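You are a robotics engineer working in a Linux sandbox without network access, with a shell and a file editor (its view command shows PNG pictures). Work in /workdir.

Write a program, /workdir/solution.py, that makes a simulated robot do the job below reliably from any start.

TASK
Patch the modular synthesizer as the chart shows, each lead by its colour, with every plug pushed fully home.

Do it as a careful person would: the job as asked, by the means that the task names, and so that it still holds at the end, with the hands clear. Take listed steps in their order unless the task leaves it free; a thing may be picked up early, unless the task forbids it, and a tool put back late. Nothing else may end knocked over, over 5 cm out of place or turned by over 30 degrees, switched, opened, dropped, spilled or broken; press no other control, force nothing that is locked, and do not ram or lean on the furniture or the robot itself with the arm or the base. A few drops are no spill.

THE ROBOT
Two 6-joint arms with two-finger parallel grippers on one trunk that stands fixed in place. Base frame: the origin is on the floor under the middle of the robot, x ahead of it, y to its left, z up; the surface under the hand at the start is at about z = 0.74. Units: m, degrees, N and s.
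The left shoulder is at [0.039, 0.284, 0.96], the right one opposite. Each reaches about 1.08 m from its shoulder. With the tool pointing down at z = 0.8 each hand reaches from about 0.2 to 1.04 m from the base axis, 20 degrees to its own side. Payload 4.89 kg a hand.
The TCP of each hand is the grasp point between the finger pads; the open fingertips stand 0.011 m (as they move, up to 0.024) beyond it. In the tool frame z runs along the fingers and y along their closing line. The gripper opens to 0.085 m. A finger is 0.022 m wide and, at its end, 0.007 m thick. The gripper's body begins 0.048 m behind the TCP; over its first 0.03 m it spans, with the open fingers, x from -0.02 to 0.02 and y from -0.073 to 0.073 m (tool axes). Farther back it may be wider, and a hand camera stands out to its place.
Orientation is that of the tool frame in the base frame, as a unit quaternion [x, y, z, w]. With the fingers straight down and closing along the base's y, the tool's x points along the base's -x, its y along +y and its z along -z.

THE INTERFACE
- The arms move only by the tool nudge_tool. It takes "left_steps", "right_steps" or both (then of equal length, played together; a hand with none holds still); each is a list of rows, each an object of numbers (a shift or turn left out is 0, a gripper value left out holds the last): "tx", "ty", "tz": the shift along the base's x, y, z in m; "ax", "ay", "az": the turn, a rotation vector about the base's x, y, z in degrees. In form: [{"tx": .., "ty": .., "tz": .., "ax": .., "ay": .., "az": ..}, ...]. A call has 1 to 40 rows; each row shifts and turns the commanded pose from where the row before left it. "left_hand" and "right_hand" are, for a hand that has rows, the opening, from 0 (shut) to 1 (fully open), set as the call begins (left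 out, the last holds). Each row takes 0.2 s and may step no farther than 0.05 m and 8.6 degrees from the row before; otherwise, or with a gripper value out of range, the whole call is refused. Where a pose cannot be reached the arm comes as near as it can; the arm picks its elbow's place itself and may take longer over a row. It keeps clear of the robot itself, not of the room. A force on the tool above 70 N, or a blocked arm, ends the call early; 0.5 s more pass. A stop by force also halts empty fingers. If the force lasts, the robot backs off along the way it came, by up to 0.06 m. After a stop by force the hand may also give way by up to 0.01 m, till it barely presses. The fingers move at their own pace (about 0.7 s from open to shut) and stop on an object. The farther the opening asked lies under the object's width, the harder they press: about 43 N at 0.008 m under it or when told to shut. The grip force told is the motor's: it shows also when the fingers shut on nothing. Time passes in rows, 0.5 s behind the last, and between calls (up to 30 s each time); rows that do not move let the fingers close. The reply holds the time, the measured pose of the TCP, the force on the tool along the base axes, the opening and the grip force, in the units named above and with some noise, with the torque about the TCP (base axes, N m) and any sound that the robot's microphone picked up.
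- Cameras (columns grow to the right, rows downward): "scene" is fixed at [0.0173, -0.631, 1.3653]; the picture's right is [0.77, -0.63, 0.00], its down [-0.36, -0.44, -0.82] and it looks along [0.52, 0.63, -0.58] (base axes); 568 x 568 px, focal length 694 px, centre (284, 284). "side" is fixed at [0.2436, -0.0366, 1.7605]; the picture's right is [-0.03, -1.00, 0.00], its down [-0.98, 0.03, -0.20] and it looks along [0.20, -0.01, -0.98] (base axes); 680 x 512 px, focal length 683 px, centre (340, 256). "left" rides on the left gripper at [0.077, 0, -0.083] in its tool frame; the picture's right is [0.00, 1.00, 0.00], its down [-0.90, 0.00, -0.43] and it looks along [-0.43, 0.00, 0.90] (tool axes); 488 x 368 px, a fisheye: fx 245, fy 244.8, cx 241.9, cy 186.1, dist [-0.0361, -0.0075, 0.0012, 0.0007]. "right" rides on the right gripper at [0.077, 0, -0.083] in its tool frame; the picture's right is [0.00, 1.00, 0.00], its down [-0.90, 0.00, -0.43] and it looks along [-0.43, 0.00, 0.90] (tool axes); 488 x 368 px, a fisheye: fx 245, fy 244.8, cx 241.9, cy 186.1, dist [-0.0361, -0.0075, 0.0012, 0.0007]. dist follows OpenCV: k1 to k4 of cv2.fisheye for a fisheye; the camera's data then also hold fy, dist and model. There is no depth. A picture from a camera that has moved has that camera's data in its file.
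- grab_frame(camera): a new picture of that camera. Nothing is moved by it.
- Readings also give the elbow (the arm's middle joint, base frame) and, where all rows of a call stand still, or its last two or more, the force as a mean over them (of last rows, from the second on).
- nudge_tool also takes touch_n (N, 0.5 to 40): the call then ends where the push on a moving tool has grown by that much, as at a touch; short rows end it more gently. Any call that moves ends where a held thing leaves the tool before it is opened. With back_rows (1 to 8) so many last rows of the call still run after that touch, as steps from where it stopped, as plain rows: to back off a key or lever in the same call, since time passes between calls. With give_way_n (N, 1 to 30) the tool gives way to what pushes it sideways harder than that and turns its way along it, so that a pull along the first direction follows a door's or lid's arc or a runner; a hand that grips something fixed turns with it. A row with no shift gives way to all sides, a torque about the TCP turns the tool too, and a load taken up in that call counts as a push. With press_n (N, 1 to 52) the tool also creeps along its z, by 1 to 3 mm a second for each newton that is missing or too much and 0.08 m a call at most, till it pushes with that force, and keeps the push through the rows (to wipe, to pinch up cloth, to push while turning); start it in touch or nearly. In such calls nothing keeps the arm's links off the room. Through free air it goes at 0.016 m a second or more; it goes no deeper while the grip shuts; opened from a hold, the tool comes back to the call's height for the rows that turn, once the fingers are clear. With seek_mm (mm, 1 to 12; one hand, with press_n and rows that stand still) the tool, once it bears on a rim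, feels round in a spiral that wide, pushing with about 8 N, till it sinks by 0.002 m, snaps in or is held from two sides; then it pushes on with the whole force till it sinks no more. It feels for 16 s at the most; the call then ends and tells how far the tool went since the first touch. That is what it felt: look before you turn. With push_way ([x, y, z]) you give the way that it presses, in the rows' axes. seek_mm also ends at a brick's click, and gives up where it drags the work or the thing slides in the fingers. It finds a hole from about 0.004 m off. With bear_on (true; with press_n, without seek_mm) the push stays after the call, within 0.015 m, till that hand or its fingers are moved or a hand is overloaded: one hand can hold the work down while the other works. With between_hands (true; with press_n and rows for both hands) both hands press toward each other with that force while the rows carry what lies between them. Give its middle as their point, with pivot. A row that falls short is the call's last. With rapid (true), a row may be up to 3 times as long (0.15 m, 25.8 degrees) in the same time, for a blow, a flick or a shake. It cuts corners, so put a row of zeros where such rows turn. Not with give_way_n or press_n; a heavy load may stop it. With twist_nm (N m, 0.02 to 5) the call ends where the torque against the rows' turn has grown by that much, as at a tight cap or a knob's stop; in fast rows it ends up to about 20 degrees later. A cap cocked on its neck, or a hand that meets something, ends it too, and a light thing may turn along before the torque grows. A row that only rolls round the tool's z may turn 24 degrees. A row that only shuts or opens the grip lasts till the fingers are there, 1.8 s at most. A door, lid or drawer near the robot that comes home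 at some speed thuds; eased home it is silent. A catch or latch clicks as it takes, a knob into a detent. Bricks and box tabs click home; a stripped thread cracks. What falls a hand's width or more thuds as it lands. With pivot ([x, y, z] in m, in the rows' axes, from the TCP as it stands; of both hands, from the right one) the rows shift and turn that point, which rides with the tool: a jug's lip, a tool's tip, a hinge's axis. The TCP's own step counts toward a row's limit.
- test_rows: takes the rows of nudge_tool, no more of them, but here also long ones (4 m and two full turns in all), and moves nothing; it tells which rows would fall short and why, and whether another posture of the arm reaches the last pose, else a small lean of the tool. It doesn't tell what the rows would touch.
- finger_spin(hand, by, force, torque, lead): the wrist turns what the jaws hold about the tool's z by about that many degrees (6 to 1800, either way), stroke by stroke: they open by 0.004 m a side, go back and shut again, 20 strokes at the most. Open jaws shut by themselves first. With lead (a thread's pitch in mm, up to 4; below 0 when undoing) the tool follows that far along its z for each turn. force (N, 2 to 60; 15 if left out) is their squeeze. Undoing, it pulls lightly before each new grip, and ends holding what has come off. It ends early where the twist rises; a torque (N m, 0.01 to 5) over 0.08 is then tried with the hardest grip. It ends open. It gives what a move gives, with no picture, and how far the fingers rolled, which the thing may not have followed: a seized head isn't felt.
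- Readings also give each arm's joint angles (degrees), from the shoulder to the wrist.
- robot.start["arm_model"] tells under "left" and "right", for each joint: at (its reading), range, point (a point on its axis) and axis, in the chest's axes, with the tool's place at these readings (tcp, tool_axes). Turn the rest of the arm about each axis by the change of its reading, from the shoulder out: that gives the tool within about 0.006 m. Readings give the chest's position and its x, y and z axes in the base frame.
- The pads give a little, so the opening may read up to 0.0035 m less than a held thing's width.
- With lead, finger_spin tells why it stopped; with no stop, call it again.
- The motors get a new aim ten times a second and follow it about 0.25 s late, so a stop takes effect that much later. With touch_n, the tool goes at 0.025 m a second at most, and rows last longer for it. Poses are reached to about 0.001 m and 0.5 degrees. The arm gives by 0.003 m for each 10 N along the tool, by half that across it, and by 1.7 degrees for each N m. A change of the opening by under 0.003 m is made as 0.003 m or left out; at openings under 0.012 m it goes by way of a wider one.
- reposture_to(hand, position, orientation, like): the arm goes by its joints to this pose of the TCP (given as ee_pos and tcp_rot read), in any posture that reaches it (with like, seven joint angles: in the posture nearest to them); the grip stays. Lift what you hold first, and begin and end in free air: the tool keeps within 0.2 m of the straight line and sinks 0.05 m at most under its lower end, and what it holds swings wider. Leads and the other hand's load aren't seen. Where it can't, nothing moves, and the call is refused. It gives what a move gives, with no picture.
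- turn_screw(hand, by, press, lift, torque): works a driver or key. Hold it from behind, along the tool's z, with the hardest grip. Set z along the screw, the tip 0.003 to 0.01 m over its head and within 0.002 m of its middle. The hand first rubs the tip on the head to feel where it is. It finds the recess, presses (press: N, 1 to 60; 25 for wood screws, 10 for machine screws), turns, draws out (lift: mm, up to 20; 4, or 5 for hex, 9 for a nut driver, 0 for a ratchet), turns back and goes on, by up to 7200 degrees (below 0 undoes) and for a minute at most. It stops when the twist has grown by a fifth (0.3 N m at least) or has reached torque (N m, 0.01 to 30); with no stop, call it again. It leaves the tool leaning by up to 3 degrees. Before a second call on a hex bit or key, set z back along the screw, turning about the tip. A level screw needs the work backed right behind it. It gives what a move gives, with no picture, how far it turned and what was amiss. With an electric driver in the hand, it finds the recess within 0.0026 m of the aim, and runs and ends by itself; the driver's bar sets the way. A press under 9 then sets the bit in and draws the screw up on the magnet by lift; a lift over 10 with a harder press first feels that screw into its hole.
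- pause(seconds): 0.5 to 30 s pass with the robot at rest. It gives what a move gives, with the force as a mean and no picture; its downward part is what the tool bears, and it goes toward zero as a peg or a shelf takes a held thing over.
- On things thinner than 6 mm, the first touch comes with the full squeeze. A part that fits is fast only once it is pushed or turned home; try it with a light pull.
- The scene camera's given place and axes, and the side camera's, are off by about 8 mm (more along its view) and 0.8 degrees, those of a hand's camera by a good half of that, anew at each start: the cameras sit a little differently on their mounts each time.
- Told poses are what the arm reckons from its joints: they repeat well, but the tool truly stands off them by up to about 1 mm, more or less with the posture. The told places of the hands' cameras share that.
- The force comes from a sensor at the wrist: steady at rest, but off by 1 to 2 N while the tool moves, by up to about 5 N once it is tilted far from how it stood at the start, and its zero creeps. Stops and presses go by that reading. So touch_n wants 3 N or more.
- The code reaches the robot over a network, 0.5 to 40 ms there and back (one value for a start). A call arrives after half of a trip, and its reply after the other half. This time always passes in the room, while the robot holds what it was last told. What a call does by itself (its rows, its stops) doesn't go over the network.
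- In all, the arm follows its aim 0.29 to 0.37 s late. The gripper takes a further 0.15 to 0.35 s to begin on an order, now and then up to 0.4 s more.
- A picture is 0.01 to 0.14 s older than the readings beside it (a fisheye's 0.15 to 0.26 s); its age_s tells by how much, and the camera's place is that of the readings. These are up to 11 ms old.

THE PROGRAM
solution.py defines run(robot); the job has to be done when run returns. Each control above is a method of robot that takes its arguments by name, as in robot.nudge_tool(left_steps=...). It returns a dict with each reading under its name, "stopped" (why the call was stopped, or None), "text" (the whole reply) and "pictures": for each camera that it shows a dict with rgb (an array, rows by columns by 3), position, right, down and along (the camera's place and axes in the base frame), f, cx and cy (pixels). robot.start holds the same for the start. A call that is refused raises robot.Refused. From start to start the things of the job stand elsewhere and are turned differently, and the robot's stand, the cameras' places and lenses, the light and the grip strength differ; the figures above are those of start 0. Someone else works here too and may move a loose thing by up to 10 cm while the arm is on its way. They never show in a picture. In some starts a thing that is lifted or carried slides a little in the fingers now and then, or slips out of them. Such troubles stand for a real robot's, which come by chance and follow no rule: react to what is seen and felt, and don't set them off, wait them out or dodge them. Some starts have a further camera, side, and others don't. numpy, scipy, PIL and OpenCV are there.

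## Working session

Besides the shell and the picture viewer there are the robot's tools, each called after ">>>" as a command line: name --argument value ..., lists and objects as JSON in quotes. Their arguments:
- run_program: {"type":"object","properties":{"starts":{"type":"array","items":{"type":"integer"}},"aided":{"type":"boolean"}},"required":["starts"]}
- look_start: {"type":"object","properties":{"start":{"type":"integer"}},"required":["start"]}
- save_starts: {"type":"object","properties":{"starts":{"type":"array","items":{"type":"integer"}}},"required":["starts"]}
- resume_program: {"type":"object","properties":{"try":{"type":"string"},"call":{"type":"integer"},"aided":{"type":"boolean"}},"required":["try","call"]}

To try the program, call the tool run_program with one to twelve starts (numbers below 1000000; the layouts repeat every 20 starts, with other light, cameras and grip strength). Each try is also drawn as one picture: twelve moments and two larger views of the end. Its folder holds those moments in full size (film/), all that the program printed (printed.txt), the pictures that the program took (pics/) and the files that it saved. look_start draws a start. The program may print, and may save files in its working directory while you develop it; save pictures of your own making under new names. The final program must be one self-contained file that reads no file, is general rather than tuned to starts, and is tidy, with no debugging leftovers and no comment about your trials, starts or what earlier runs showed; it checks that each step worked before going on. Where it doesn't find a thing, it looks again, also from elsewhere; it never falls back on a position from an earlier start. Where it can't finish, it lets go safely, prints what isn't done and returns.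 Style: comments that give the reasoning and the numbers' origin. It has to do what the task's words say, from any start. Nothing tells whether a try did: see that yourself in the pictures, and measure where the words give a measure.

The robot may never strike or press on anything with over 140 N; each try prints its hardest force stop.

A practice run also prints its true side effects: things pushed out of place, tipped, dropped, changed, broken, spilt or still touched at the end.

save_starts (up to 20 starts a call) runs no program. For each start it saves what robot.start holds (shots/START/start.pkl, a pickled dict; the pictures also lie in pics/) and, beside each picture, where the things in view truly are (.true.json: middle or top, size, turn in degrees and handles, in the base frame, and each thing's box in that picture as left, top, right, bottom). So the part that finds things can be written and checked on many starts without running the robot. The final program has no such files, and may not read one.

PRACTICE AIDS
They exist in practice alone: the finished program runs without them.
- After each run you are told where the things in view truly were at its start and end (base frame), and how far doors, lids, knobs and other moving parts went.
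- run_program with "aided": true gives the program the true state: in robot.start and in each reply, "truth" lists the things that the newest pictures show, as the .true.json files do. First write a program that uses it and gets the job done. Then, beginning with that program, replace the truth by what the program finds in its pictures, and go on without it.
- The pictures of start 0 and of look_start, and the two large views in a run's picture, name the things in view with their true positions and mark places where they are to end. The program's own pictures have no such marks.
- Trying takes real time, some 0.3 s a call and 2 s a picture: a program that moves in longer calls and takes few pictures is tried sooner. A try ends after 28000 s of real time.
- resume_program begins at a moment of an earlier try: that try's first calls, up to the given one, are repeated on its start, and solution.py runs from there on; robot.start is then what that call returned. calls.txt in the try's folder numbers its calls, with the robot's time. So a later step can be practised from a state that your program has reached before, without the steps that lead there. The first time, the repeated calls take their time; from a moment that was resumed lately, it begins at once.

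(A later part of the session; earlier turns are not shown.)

>>> run_program --starts '[0,1,2,5,6,7,9,10,11,15]' --aided true

```text
start 0: the program ran to its end; ended at 70 s after 48 calls; force stops 0; side effects: none; picture: runs/009_start0/film.png
truly, at the start (base frame, m): yellow lead middle [0.35, 0.212, 0.743]; yellow plug middle [0.251, 0.189, 0.746], turned -66.0 degrees; yellow plug middle [0.268, 0.153, 0.746], turned -66.0 degrees; green lead middle [0.513, -0.376, 0.743]; green plug middle [0.438, -0.306, 0.746], turned -122.0 degrees; green plug middle [0.417, -0.34, 0.746], turned -122.0 degrees; red lead middle [0.537, 0.312, 0.743]; red plug middle [0.435, 0.32, 0.746], turned -83.0 degrees; red plug middle [0.44, 0.28, 0.746], turned -83.0 degrees; blue lead middle [0.409, -0.173, 0.743]; blue plug middle [0.312, -0.142, 0.746], turned -96.0 degrees; blue plug middle [0.308, -0.182, 0.746], turned -96.0 degrees; orange lead middle [0.223, -0.15, 0.743]; orange plug middle [0.277, -0.064, 0.746], turned 159.0 degrees; orange plug middle [0.24, -0.05, 0.746], turned 159.0 degrees; polish bottle middle [0.545, 0.375, 0.795], turned -75.0 degrees
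truly, at the end (base frame, m): yellow lead middle [0.35, 0.212, 0.743]; yellow plug middle [0.251, 0.189, 0.746], turned -66.0 degrees; yellow plug middle [0.268, 0.153, 0.746], turned -66.0 degrees; green lead middle [0.513, -0.376, 0.743]; green plug middle [0.438, -0.306, 0.746], turned -122.0 degrees; green plug middle [0.417, -0.34, 0.746], turned -122.0 degrees; red lead middle [0.537, 0.312, 0.743]; red plug middle [0.435, 0.32, 0.746], turned -83.0 degrees; red plug middle [0.44, 0.28, 0.746], turned -83.0 degrees; blue lead middle [0.409, -0.173, 0.743]; blue plug middle [0.312, -0.142, 0.746], turned -96.0 degrees; blue plug middle [0.308, -0.182, 0.746], turned -96.0 degrees; orange lead middle [0.223, -0.15, 0.743]; orange plug middle [0.277, -0.064, 0.746], turned 159.0 degrees; orange plug middle [0.24, -0.05, 0.746], turned 159.0 degrees; oil bottle middle [0.38, 0.37, 0.783], turned -75.0 degrees

start 1: the program ran to its end; ended at 70 s after 48 calls; force stops 0; side effects: none; picture: runs/009_start1/film.png
truly, at the start (base frame, m): yellow lead middle [0.378, 0.285, 0.743]; yellow plug middle [0.278, 0.27, 0.746], turned -70.0 degrees; yellow plug middle [0.291, 0.233, 0.746], turned -70.0 degrees; green lead middle [0.348, -0.086, 0.743]; green plug middle [0.249, -0.109, 0.746], turned -66.0 degrees; green plug middle [0.265, -0.146, 0.746], turned -66.0 degrees; red lead middle [0.517, 0.339, 0.743]; red plug middle [0.424, 0.38, 0.746], turned -103.0 degrees; red plug middle [0.415, 0.341, 0.746], turned -103.0 degrees; blue lead middle [0.413, -0.241, 0.743]; blue plug middle [0.342, -0.168, 0.746], turned -124.0 degrees; blue plug middle [0.32, -0.201, 0.746], turned -124.0 degrees; orange lead middle [0.331, 0.023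, 0.743]; orange plug middle [0.313, 0.123, 0.746], turned -159.0 degrees; orange plug middle [0.276, 0.109, 0.746], turned -159.0 degrees; polish bottle middle [0.545, 0.475, 0.795], turned -75.0 degrees
truly, at the end (base frame, m): yellow lead middle [0.378, 0.285, 0.743]; yellow plug middle [0.278, 0.27, 0.746], turned -70.0 degrees; yellow plug middle [0.291, 0.233, 0.746], turned -70.0 degrees; green lead middle [0.348, -0.086, 0.743]; green plug middle [0.249, -0.109, 0.746], turned -66.0 degrees; green plug middle [0.265, -0.146, 0.746], turned -66.0 degrees; red lead middle [0.517, 0.339, 0.743]; red plug middle [0.424, 0.38, 0.746], turned -103.0 degrees; red plug middle [0.415, 0.341, 0.746], turned -103.0 degrees; blue lead middle [0.413, -0.241, 0.743]; blue plug middle [0.342, -0.168, 0.746], turned -124.0 degrees; blue plug middle [0.32, -0.201, 0.746], turned -124.0 degrees; orange lead middle [0.331, 0.023, 0.743]; orange plug middle [0.313, 0.123, 0.746], turned -159.0 degrees; orange plug middle [0.276, 0.109, 0.746], turned -159.0 degrees; orange block middle [0.365, -0.41, 0.785], turned -96.0 degrees

start 2: the program ran to its end; ended at 72 s after 48 calls; force stops 0; side effects: none; picture: runs/009_start2/film.png
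truly, at the start (base frame, m): yellow lead middle [0.529, 0.167, 0.743]; yellow plug middle [0.429, 0.148, 0.746], turned -68.0 degrees; yellow plug middle [0.444, 0.111, 0.746], turned -68.0 degrees; green lead middle [0.446, -0.352, 0.743]; green plug middle [0.348, -0.382, 0.746], turned -61.0 degrees; green plug middle [0.368, -0.417, 0.746], turned -61.0 degrees; red lead middle [0.398, 0.194, 0.743]; red plug middle [0.303, 0.157, 0.746], turned -57.0 degrees; red plug middle [0.325, 0.123, 0.746], turned -57.0 degrees; blue lead middle [0.565, -0.351, 0.743]; blue plug middle [0.479, -0.297, 0.746], turned -110.0 degrees; blue plug middle [0.465, -0.335, 0.746], turned -110.0 degrees; orange lead middle [0.369, -0.165, 0.743]; orange plug middle [0.39, -0.066, 0.746], turned 179.0 degrees; orange plug middle [0.35, -0.065, 0.746], turned 179.0 degrees; orange block middle [0.575, -0.56, 0.785], turned -80.0 degrees
truly, at the end (base frame, m): yellow lead middle [0.529, 0.167, 0.743]; yellow plug middle [0.429, 0.148, 0.746], turned -68.0 degrees; yellow plug middle [0.444, 0.111, 0.746], turned -68.0 degrees; green lead middle [0.446, -0.352, 0.743]; green plug middle [0.348, -0.382, 0.746], turned -61.0 degrees; green plug middle [0.368, -0.417, 0.746], turned -61.0 degrees; red lead middle [0.398, 0.194, 0.743]; red plug middle [0.303, 0.157, 0.746], turned -57.0 degrees; red plug middle [0.325, 0.123, 0.746], turned -57.0 degrees; blue lead middle [0.565, -0.351, 0.743]; blue plug middle [0.479, -0.297, 0.746], turned -110.0 degrees; blue plug middle [0.465, -0.335, 0.746], turned -110.0 degrees; orange lead middle [0.369, -0.165, 0.743]; orange plug middle [0.39, -0.066, 0.746], turned 179.0 degrees; orange plug middle [0.35, -0.065, 0.746], turned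 179.0 degrees; oil bottle middle [0.43, 0.32, 0.783], turned -75.0 degrees

start 5: the program ran to its end; ended at 69 s after 48 calls; force stops 0; side effects: none; picture: runs/009_start5/film.png
truly, at the start (base frame, m): yellow lead middle [0.37, 0.261, 0.744]; yellow plug middle [0.271, 0.24, 0.746], turned -68.0 degrees; yellow plug middle [0.285, 0.203, 0.746], turned -67.0 degrees; green lead middle [0.497, -0.238, 0.743]; green plug middle [0.398, -0.262, 0.746], turned -65.0 degrees; green plug middle [0.415, -0.298, 0.746], turned -65.0 degrees; red lead middle [0.399, 0.32, 0.744]; red plug middle [0.299, 0.347, 0.746], turned -95.0 degrees; red plug middle [0.3, 0.309, 0.746], turned -94.0 degrees; blue lead middle [0.531, -0.163, 0.743]; blue plug middle [0.431, -0.149, 0.746], turned -87.0 degrees; blue plug middle [0.433, -0.188, 0.746], turned -87.0 degrees; orange lead middle [0.289, 0.03, 0.743]; orange plug middle [0.304, 0.131, 0.746], turned -178.0 degrees; orange plug middle [0.264, 0.129, 0.746], turned -178.0 degrees; polish bottle middle [0.545, 0.425, 0.795], turned -75.0 degrees
truly, at the end (base frame, m): yellow lead middle [0.37, 0.261, 0.744]; yellow plug middle [0.271, 0.24, 0.746], turned -68.0 degrees; yellow plug middle [0.285, 0.203, 0.746], turned -67.0 degrees; green lead middle [0.497, -0.238, 0.743]; green plug middle [0.398, -0.262, 0.746], turned -65.0 degrees; green plug middle [0.415, -0.298, 0.746], turned -65.0 degrees; red lead middle [0.399, 0.32, 0.744]; red plug middle [0.299, 0.347, 0.746], turned -95.0 degrees; red plug middle [0.3, 0.309, 0.746], turned -94.0 degrees; blue lead middle [0.531, -0.163, 0.743]; blue plug middle [0.431, -0.149, 0.746], turned -87.0 degrees; blue plug middle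 [0.433, -0.188, 0.746], turned -87.0 degrees; orange lead middle [0.289, 0.03, 0.743]; orange plug middle [0.304, 0.131, 0.746], turned -178.0 degrees; orange plug middle [0.264, 0.129, 0.746], turned -178.0 degrees; orange block middle [0.365, -0.46, 0.785], turned -96.0 degrees

start 6: the program ran to its end; ended at 69 s after 48 calls; force stops 0; side effects: none; picture: runs/009_start6/film.png
truly, at the start (base frame, m): yellow lead middle [0.476, 0.23, 0.743]; yellow plug middle [0.378, 0.258, 0.746], turned -95.0 degrees; yellow plug middle [0.375, 0.218, 0.746], turned -95.0 degrees; green lead middle [0.435, -0.161, 0.746]; green plug middle [0.361, -0.088, 0.746], turned -111.0 degrees; green plug middle [0.347, -0.125, 0.746], turned -110.0 degrees; red lead middle [0.599, 0.317, 0.743]; red plug middle [0.523, 0.385, 0.746], turned -120.0 degrees; red plug middle [0.503, 0.351, 0.746], turned -120.0 degrees; blue lead middle [0.525, -0.099, 0.743]; blue plug middle [0.426, -0.121, 0.746], turned -66.0 degrees; blue plug middle [0.442, -0.158, 0.746], turned -66.0 degrees; orange lead middle [0.37, 0.051, 0.743]; orange plug middle [0.425, 0.136, 0.746], turned 158.0 degrees; orange plug middle [0.388, 0.151, 0.746], turned 158.0 degrees; cleaner bottle middle [0.56, 0.47, 0.789], turned -75.0 degrees
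truly, at the end (base frame, m): yellow lead middle [0.476, 0.23, 0.743]; yellow plug middle [0.378, 0.258, 0.746], turned -95.0 degrees; yellow plug middle [0.375, 0.218, 0.746], turned -95.0 degrees; green lead middle [0.435, -0.161, 0.746]; green plug middle [0.361, -0.088, 0.746], turned -111.0 degrees; green plug middle [0.347, -0.125, 0.746], turned -110.0 degrees; red lead middle [0.599, 0.317, 0.743]; red plug middle [0.523, 0.385, 0.746], turned -120.0 degrees; red plug middle [0.503, 0.351, 0.746], turned -120.0 degrees; blue lead middle [0.525, -0.099, 0.743]; blue plug middle [0.426, -0.121, 0.746], turned -66.0 degrees; blue plug middle [0.442, -0.158, 0.746], turned -66.0 degrees; orange lead middle [0.37, 0.051, 0.743]; orange plug middle [0.425, 0.136, 0.746], turned 158.0 degrees; orange plug middle [0.388, 0.151, 0.746], turned 158.0 degrees; orange block middle [0.465, -0.41, 0.785], turned -96.0 degrees

start 7: the program ran to its end; ended at 68 s after 48 calls; force stops 0; side effects: none; picture: runs/009_start7/film.png
truly, at the start (base frame, m): yellow lead middle [0.642, 0.227, 0.743]; yellow plug middle [0.542, 0.212, 0.746], turned -70.0 degrees; yellow plug middle [0.555, 0.174, 0.746], turned -70.0 degrees; green lead middle [0.531, -0.318, 0.743]; green plug middle [0.43, -0.331, 0.746], turned -71.0 degrees; green plug middle [0.443, -0.369, 0.746], turned -71.0 degrees; red lead middle [0.501, 0.233, 0.743]; red plug middle [0.4, 0.23, 0.746], turned -81.0 degrees; red plug middle [0.407, 0.191, 0.746], turned -81.0 degrees; blue lead middle [0.612, -0.255, 0.743]; blue plug middle [0.511, -0.246, 0.746], turned -84.0 degrees; blue plug middle [0.515, -0.285, 0.746], turned -81.0 degrees; orange lead middle [0.469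, 0.004, 0.743]; orange plug middle [0.426, 0.096, 0.746], turned -144.0 degrees; orange plug middle [0.394, 0.073, 0.746], turned -144.0 degrees; teal block middle [0.545, -0.43, 0.77], turned -102.0 degrees
truly, at the end (base frame, m): yellow lead middle [0.642, 0.227, 0.743]; yellow plug middle [0.542, 0.212, 0.746], turned -70.0 degrees; yellow plug middle [0.555, 0.174, 0.746], turned -70.0 degrees; green lead middle [0.531, -0.318, 0.743]; green plug middle [0.43, -0.331, 0.746], turned -71.0 degrees; green plug middle [0.443, -0.369, 0.746], turned -71.0 degrees; red lead middle [0.501, 0.233, 0.743]; red plug middle [0.4, 0.23, 0.746], turned -81.0 degrees; red plug middle [0.407, 0.191, 0.746], turned -81.0 degrees; blue lead middle [0.612, -0.255, 0.743]; blue plug middle [0.511, -0.246, 0.746], turned -84.0 degrees; blue plug middle [0.515, -0.285, 0.746], turned -81.0 degrees; orange lead middle [0.469, 0.004, 0.743]; orange plug middle [0.426, 0.096, 0.746], turned -144.0 degrees; orange plug middle [0.394, 0.073, 0.746], turned -144.0 degrees; teal block middle [0.385, -0.43, 0.77], turned -90.0 degrees

start 9: the program ran to its end; ended at 72 s after 48 calls; force stops 0; side effects: none; picture: runs/009_start9/film.png
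truly, at the start (base frame, m): yellow lead middle [0.606, 0.278, 0.743]; yellow plug middle [0.512, 0.316, 0.746], turned -101.0 degrees; yellow plug middle [0.505, 0.276, 0.746], turned -101.0 degrees; green lead middle [0.459, -0.113, 0.744]; green plug middle [0.357, -0.114, 0.746], turned -79.0 degrees; green plug middle [0.365, -0.153, 0.746], turned -79.0 degrees; red lead middle [0.459, 0.38, 0.743]; red plug middle [0.366, 0.336, 0.746], turned -53.0 degrees; red plug middle [0.39, 0.304, 0.746], turned -53.0 degrees; blue lead middle [0.538, -0.126, 0.744]; blue plug middle [0.437, -0.126, 0.746], turned -77.0 degrees; blue plug middle [0.444, -0.166, 0.746], turned -79.0 degrees; orange lead middle [0.398, -0.055, 0.743]; orange plug middle [0.387, 0.046, 0.746], turned -163.0 degrees; orange plug middle [0.349, 0.034, 0.746], turned -163.0 degrees; polish bottle middle [0.645, 0.475, 0.795], turned -75.0 degrees
truly, at the end (base frame, m): yellow lead middle [0.606, 0.278, 0.743]; yellow plug middle [0.512, 0.316, 0.746], turned -101.0 degrees; yellow plug middle [0.505, 0.276, 0.746], turned -101.0 degrees; green lead middle [0.459, -0.113, 0.744]; green plug middle [0.357, -0.114, 0.746], turned -79.0 degrees; green plug middle [0.365, -0.153, 0.746], turned -79.0 degrees; red lead middle [0.459, 0.38, 0.743]; red plug middle [0.366, 0.336, 0.746], turned -53.0 degrees; red plug middle [0.39, 0.304, 0.746], turned -53.0 degrees; blue lead middle [0.538, -0.126, 0.744]; blue plug middle [0.437, -0.126, 0.746], turned -77.0 degrees; blue plug middle [0.444, -0.166, 0.746], turned -79.0 degrees; orange lead middle [0.398, -0.055, 0.743]; orange plug middle [0.387, 0.046, 0.746], turned -163.0 degrees; orange plug middle [0.349, 0.034, 0.746], turned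 -163.0 degrees; orange block middle [0.465, -0.41, 0.785], turned -96.0 degrees

start 10: the program ran to its end; ended at 72 s after 48 calls; force stops 0; side effects: none; picture: runs/009_start10/film.png
truly, at the start (base frame, m): yellow lead middle [0.564, 0.173, 0.743]; yellow plug middle [0.468, 0.141, 0.746], turned -60.0 degrees; yellow plug middle [0.488, 0.106, 0.746], turned -60.0 degrees; green lead middle [0.534, -0.36, 0.743]; green plug middle [0.432, -0.359, 0.746], turned -79.0 degrees; green plug middle [0.439, -0.398, 0.746], turned -79.0 degrees; red lead middle [0.47, 0.166, 0.743]; red plug middle [0.391, 0.174, 0.746], turned -116.0 degrees; red plug middle [0.374, 0.138, 0.746], turned -116.0 degrees; blue lead middle [0.419, -0.269, 0.743]; blue plug middle [0.316, -0.264, 0.746], turned -63.0 degrees; blue plug middle [0.334, -0.3, 0.746], turned -63.0 degrees; orange lead middle [0.431, -0.143, 0.743]; orange plug middle [0.388, -0.051, 0.746], turned -144.0 degrees; orange plug middle [0.356, -0.075, 0.746], turned -144.0 degrees; patch chart middle [0.776, 0.041, 0.873], turned -101.0 degrees
truly, at the end (base frame, m): yellow lead middle [0.564, 0.173, 0.743]; yellow plug middle [0.468, 0.141, 0.746], turned -60.0 degrees; yellow plug middle [0.488, 0.106, 0.746], turned -60.0 degrees; green lead middle [0.534, -0.36, 0.743]; green plug middle [0.432, -0.359, 0.746], turned -79.0 degrees; green plug middle [0.439, -0.398, 0.746], turned -79.0 degrees; red lead middle [0.47, 0.166, 0.743]; red plug middle [0.391, 0.174, 0.746], turned -116.0 degrees; red plug middle [0.374, 0.138, 0.746], turned -116.0 degrees; blue lead middle [0.419, -0.269, 0.743]; blue plug middle [0.316, -0.264, 0.746], turned -63.0 degrees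; blue plug middle [0.334, -0.3, 0.746], turned -63.0 degrees; orange lead middle [0.431, -0.143, 0.743]; orange plug middle [0.388, -0.051, 0.746], turned -144.0 degrees; orange plug middle [0.356, -0.075, 0.746], turned -144.0 degrees; oil bottle middle [0.43, 0.32, 0.783], turned -75.0 degrees

start 11: the program ran to its end; ended at 72 s after 48 calls; force stops 0; side effects: none; picture: runs/009_start11/film.png
truly, at the start (base frame, m): yellow lead middle [0.506, 0.355, 0.748]; yellow plug middle [0.415, 0.311, 0.746], turned -52.0 degrees; yellow plug middle [0.439, 0.28, 0.746], turned -52.0 degrees; green lead middle [0.621, -0.219, 0.743]; green plug middle [0.53, -0.174, 0.746], turned -105.0 degrees; green plug middle [0.52, -0.213, 0.746], turned -105.0 degrees; red lead middle [0.599, 0.355, 0.743]; red plug middle [0.522, 0.421, 0.746], turned -119.0 degrees; red plug middle [0.502, 0.387, 0.746], turned -119.0 degrees; blue lead middle [0.445, -0.04, 0.745]; blue plug middle [0.348, -0.07, 0.746], turned -62.0 degrees; blue plug middle [0.365, -0.104, 0.746], turned -60.0 degrees; orange lead middle [0.464, 0.05, 0.744]; orange plug middle [0.43, 0.145, 0.746], turned -149.0 degrees; orange plug middle [0.395, 0.125, 0.746], turned -147.0 degrees; cleaner bottle middle [0.56, 0.52, 0.789], turned -75.0 degrees
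truly, at the end (base frame, m): yellow lead middle [0.506, 0.355, 0.748]; yellow plug middle [0.415, 0.311, 0.746], turned -52.0 degrees; yellow plug middle [0.439, 0.28, 0.746], turned -52.0 degrees; green lead middle [0.621, -0.219, 0.743]; green plug middle [0.53, -0.174, 0.746], turned -105.0 degrees; green plug middle [0.52, -0.213, 0.746], turned -105.0 degrees; red lead middle [0.599, 0.355, 0.743]; red plug middle [0.522, 0.421, 0.746], turned -119.0 degrees; red plug middle [0.502, 0.387, 0.746], turned -119.0 degrees; blue lead middle [0.445, -0.04, 0.745]; blue plug middle [0.348, -0.07, 0.746], turned -62.0 degrees; blue plug middle [0.365, -0.104, 0.746], turned -60.0 degrees; orange lead middle [0.464, 0.05, 0.744]; orange plug middle [0.43, 0.145, 0.746], turned -149.0 degrees; orange plug middle [0.395, 0.125, 0.746], turned -147.0 degrees; orange block middle [0.465, -0.36, 0.785], turned -96.0 degrees

start 15: the program ran to its end; ended at 67 s after 48 calls; force stops 0; side effects: none; picture: runs/009_start15/film.png
truly, at the start (base frame, m): yellow lead middle [0.662, 0.37, 0.743]; yellow plug middle [0.56, 0.367, 0.746], turned -77.0 degrees; yellow plug middle [0.569, 0.328, 0.746], turned -77.0 degrees; green lead middle [0.58, -0.163, 0.743]; green plug middle [0.478, -0.174, 0.746], turned -73.0 degrees; green plug middle [0.49, -0.212, 0.746], turned -73.0 degrees; red lead middle [0.669, 0.436, 0.743]; red plug middle [0.569, 0.453, 0.746], turned -88.0 degrees; red plug middle [0.57, 0.413, 0.746], turned -88.0 degrees; blue lead middle [0.49, -0.092, 0.743]; blue plug middle [0.416, -0.021, 0.746], turned -122.0 degrees; blue plug middle [0.395, -0.055, 0.746], turned -122.0 degrees; orange lead middle [0.472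, 0.11, 0.743]; orange plug middle [0.52, 0.2, 0.746], turned 163.0 degrees; orange plug middle [0.482, 0.212, 0.746], turned 163.0 degrees; cleaner bottle middle [0.61, 0.52, 0.789], turned -75.0 degrees
truly, at the end (base frame, m): yellow lead middle [0.662, 0.37, 0.743]; yellow plug middle [0.56, 0.367, 0.746], turned -77.0 degrees; yellow plug middle [0.569, 0.328, 0.746], turned -77.0 degrees; green lead middle [0.58, -0.163, 0.743]; green plug middle [0.478, -0.174, 0.746], turned -73.0 degrees; green plug middle [0.49, -0.212, 0.746], turned -73.0 degrees; red lead middle [0.669, 0.436, 0.743]; red plug middle [0.569, 0.453, 0.746], turned -88.0 degrees; red plug middle [0.57, 0.413, 0.746], turned -88.0 degrees; blue lead middle [0.49, -0.092, 0.743]; blue plug middle [0.416, -0.021, 0.746], turned -122.0 degrees; blue plug middle [0.395, -0.055, 0.746], turned -122.0 degrees; orange lead middle [0.472, 0.11, 0.743]; orange plug middle [0.52, 0.2, 0.746], turned 163.0 degrees; orange plug middle [0.482, 0.212, 0.746], turned 163.0 degrees; orange block middle [0.515, -0.36, 0.785], turned -96.0 degrees
right joint error [  29.9   79.6 -116.   -44.    11.1  -32.8] [ 12.  -7. 118. 106.  91.  -8.]
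right joint error [ 42.8  45.8 -82.8 -14.2  11.2 -40.8] [-1. 26. 84. 75. 91. -1.]
right joint error [  65.6   92.4 -127.2  -42.9   26.3   62.8] [ -24.  -22.  131.  105.   75. -105.]
```

```bash
cd /workdir; ls; wc -l src/*; cat src/a_base.py
```

```text
dev.py
e1.py
e2.py
e3.py
e4.py
e5.py
e6.py
e7.py
explib.py
lib0.py
mont.py
pics
runs
shots
solution.py
src
start0
v
  156 src/a_base.py
  100 src/b_view.py
  197 src/c_boards.py
   32 src/dev_hands.py
  485 total
import cv2
import numpy as np
from scipy import ndimage, optimize
from scipy.spatial import cKDTree
from scipy.spatial.transform import Rotation

UP = np.array([0.0, 0.0, 1.0])
HANDS = ("left", "right")
OTHER = {"left": "right", "right": "left"}
SIDE = {"left": 1.0, "right": -1.0}     # sign of y on the hand's own side
TABLE_Z = 0.74
FULL_OPEN = 0.085


def unit(v):
    return v / np.linalg.norm(v, axis=-1, keepdims=True)


def heading(degrees):
    """The level unit vector at this angle from the base's x."""
    a = np.radians(degrees)
    return np.array([np.cos(a), np.sin(a), 0.0])


def turn(rotvec):
    return Rotation.from_rotvec(rotvec).as_matrix()


def angle_between(a, b):
    return np.degrees(np.arccos(np.clip(unit(a) @ unit(b), -1, 1)))


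def aim(yaw, lean):
    """Tool axes with the fingers leaning from straight down toward `yaw`.

    The camera rides on the side that faces away from `yaw`.
    """
    down = np.diag([-1.0, 1.0, -1.0])
    return turn(UP * np.radians(yaw)) @ turn([0, -np.radians(lean), 0]) @ down


def ramp(x, zero, one):
    return np.clip((x - zero) / (one - zero), 0.0, 1.0)


# ---------------------------------------------------------------- robot shape

def finger_reach(width):
    """How far the fingertips stand beyond the TCP: they swing on 57 mm links."""
    return 0.024 - 0.057 + np.sqrt(0.057 ** 2 - (width / 2 - 0.005) ** 2)


def finger_boxes(width):
    """The two fingers as (low corner, high corner) in the tool frame."""
    tip, inner = finger_reach(width), width / 2
    return [(np.array([-0.011, y, tip - 0.044]), np.array([0.011, y + 0.013, tip]))
            for y in (inner, -inner - 0.013)]


def chain(a, b, radius, count):
    """Spheres (x, y, z, radius) from a to b; a and b may be stacks of points."""
    t = np.linspace(0, 1, count)[:, None]
    centres = np.asarray(a)[..., None, :] * (1 - t) + np.asarray(b)[..., None, :] * t
    return np.concatenate([centres, np.full(centres.shape[:-1] + (1,), radius)], -1)


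def gripper_spheres(width):
    """The gripper behind its fingers, in the tool frame, as measured from side views."""
    tip, half, opened = finger_reach(width), width / 2, width / FULL_OPEN
    parts = [chain([0, -0.022, -0.070], [0, 0.022, -0.070], 0.024, 3),         # palm
             chain([0, 0, -0.110], [0, 0, -0.240], 0.040, 6),                   # motor and wrist
             chain([-0.043, 0, -0.092], [-0.043, 0, -0.112], 0.026, 2),         # box at its back
             chain([0.082, 0, -0.098], [0.082, 0, -0.098], 0.023, 1)]           # camera
    for s in (1, -1):
        knuckle = [0, s * (0.057 + 0.010 * opened), -0.067 - 0.019 * opened]
        parts.append(chain([0, s * (half + 0.022), tip - 0.051], knuckle, 0.013, 5))
        parts.append(chain([0, s * (half + 0.004), tip - 0.050], [0, s * 0.013, -0.060], 0.016, 3))
    return np.concatenate(parts)


def finger_points(width):
    """Points on the fingers' outlines, as spheres of no size."""
    grids = [np.stack(np.meshgrid(*map(np.linspace, lo, hi, (3, 2, 4))), -1).reshape(-1, 3)
             for lo, hi in finger_boxes(width)]
    return np.pad(np.concatenate(grids), ((0, 0), (0, 1)))


def placed(spheres, p, R):
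    """Tool-frame spheres at one pose or at a stack of poses."""
    centres = p[..., None, :] + spheres[:, :3] @ np.swapaxes(R, -1, -2)
    radii = np.broadcast_to(spheres[:, 3:], centres.shape[:-1] + (1,))
    return np.concatenate([centres, radii], -1)


class Arm:
    """Closed-form kinematics of one arm, in the elbow-up posture that it starts in."""

    def __init__(self, model, chest):
        point, axis = np.array(model["point"]) + chest, np.array(model["axis"])
        tcp, across = np.array(model["tcp"]) + chest, axis[1]

        def in_plane(v):
            return np.linalg.norm(v - (v @ across) * across)

        wrist = point[5] + ((tcp - point[5]) @ axis[5]) * axis[5]
        self.base, self.sense = point[0], np.sign(axis[0][2])
        self.offset = (wrist - self.base) @ across
        self.upper, self.fore = in_plane(point[3] - point[1]), in_plane(point[4] - point[3])
        self.link, self.tool = np.linalg.norm(wrist - point[5]), np.linalg.norm(tcp - wrist)
        self.limits = np.delete(np.array(model["range"]), 2, 0)     # the third entry is no joint

    def solve(self, p, R):
        """Joint angles (NaN out of reach) and the links' spheres for a stack of poses."""
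        x, z = R[..., 0], R[..., 2]
        wrist = p - self.tool * z
        d = wrist - self.base
        with np.errstate(invalid="ignore"):
            swing = np.arctan2(d[:, 1], d[:, 0]) - np.arcsin(self.offset / np.hypot(d[:, 0], d[:, 1]))
            out = np.stack([np.cos(swing), np.sin(swing), 0 * swing], -1)
            across = np.cross(UP, out)
            link = unit(np.cross(z, across))
            cuff = wrist - self.link * link
            r, h = ((cuff - self.base) * out).sum(-1), cuff[:, 2] - self.base[2]
            bend = np.arccos((r * r + h * h - self.upper ** 2 - self.fore ** 2) / (2 * self.upper * self.fore))
        lift = np.arctan2(r, h) - np.arctan2(self.fore * np.sin(bend), self.upper + self.fore * np.cos(bend))
        pitch = lift + bend + np.arctan2(link[:, 2], (link * out).sum(-1))
        tilt = np.pi / 2 - self.sense * np.arcsin((z * across).sum(-1))
        roll = -self.sense * np.arctan2((np.cross(link, x) * z).sum(-1), -(link * x).sum(-1))
        joints = np.degrees(np.stack([self.sense * swing, lift, bend, pitch, tilt, roll], -1))
        elbow = self.base + self.upper * (np.sin(lift)[:, None] * out + np.cos(lift)[:, None] * UP)
        aside = self.offset * across
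        spheres = np.concatenate([chain(self.base + aside, elbow + aside, 0.062, 6),
                                  chain(elbow, cuff - aside, 0.055, 8),
                                  chain(cuff - 1.2 * aside, cuff, 0.050, 4),
                                  chain(cuff - 0.02 * link, wrist, 0.050, 4),
                                  chain(wrist - 0.02 * z, wrist, 0.048, 2)], 1)
        return joints, spheres

    def slack(self, joints):
        """Degrees left to the nearest joint stop; a near-straight elbow counts as one."""
        room = np.minimum(joints - self.limits[:, 0], self.limits[:, 1] - joints).min(-1)
        return np.nan_to_num(np.minimum(room, joints[:, 2] - 15), nan=-90.0)


def poses_along(start, goals, step, degrees):
    """Poses on straight moves from `start` through `goals`, without the start itself."""
    points, axes = [], []
    p0, R0 = start
    for p1, R1 in goals:
        rotvec = Rotation.from_matrix(R1 @ R0.T).as_rotvec()
        n = int(max(np.linalg.norm(p1 - p0) / step, np.degrees(np.linalg.norm(rotvec)) / degrees)) + 1
        t = np.arange(1, n + 1)[:, None] / n
        points.append(p0 + t * (p1 - p0))
        axes.append(turn(t * rotvec) @ R0)
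        p0, R0 = p1, R1
    return np.concatenate(points), np.concatenate(axes)
```

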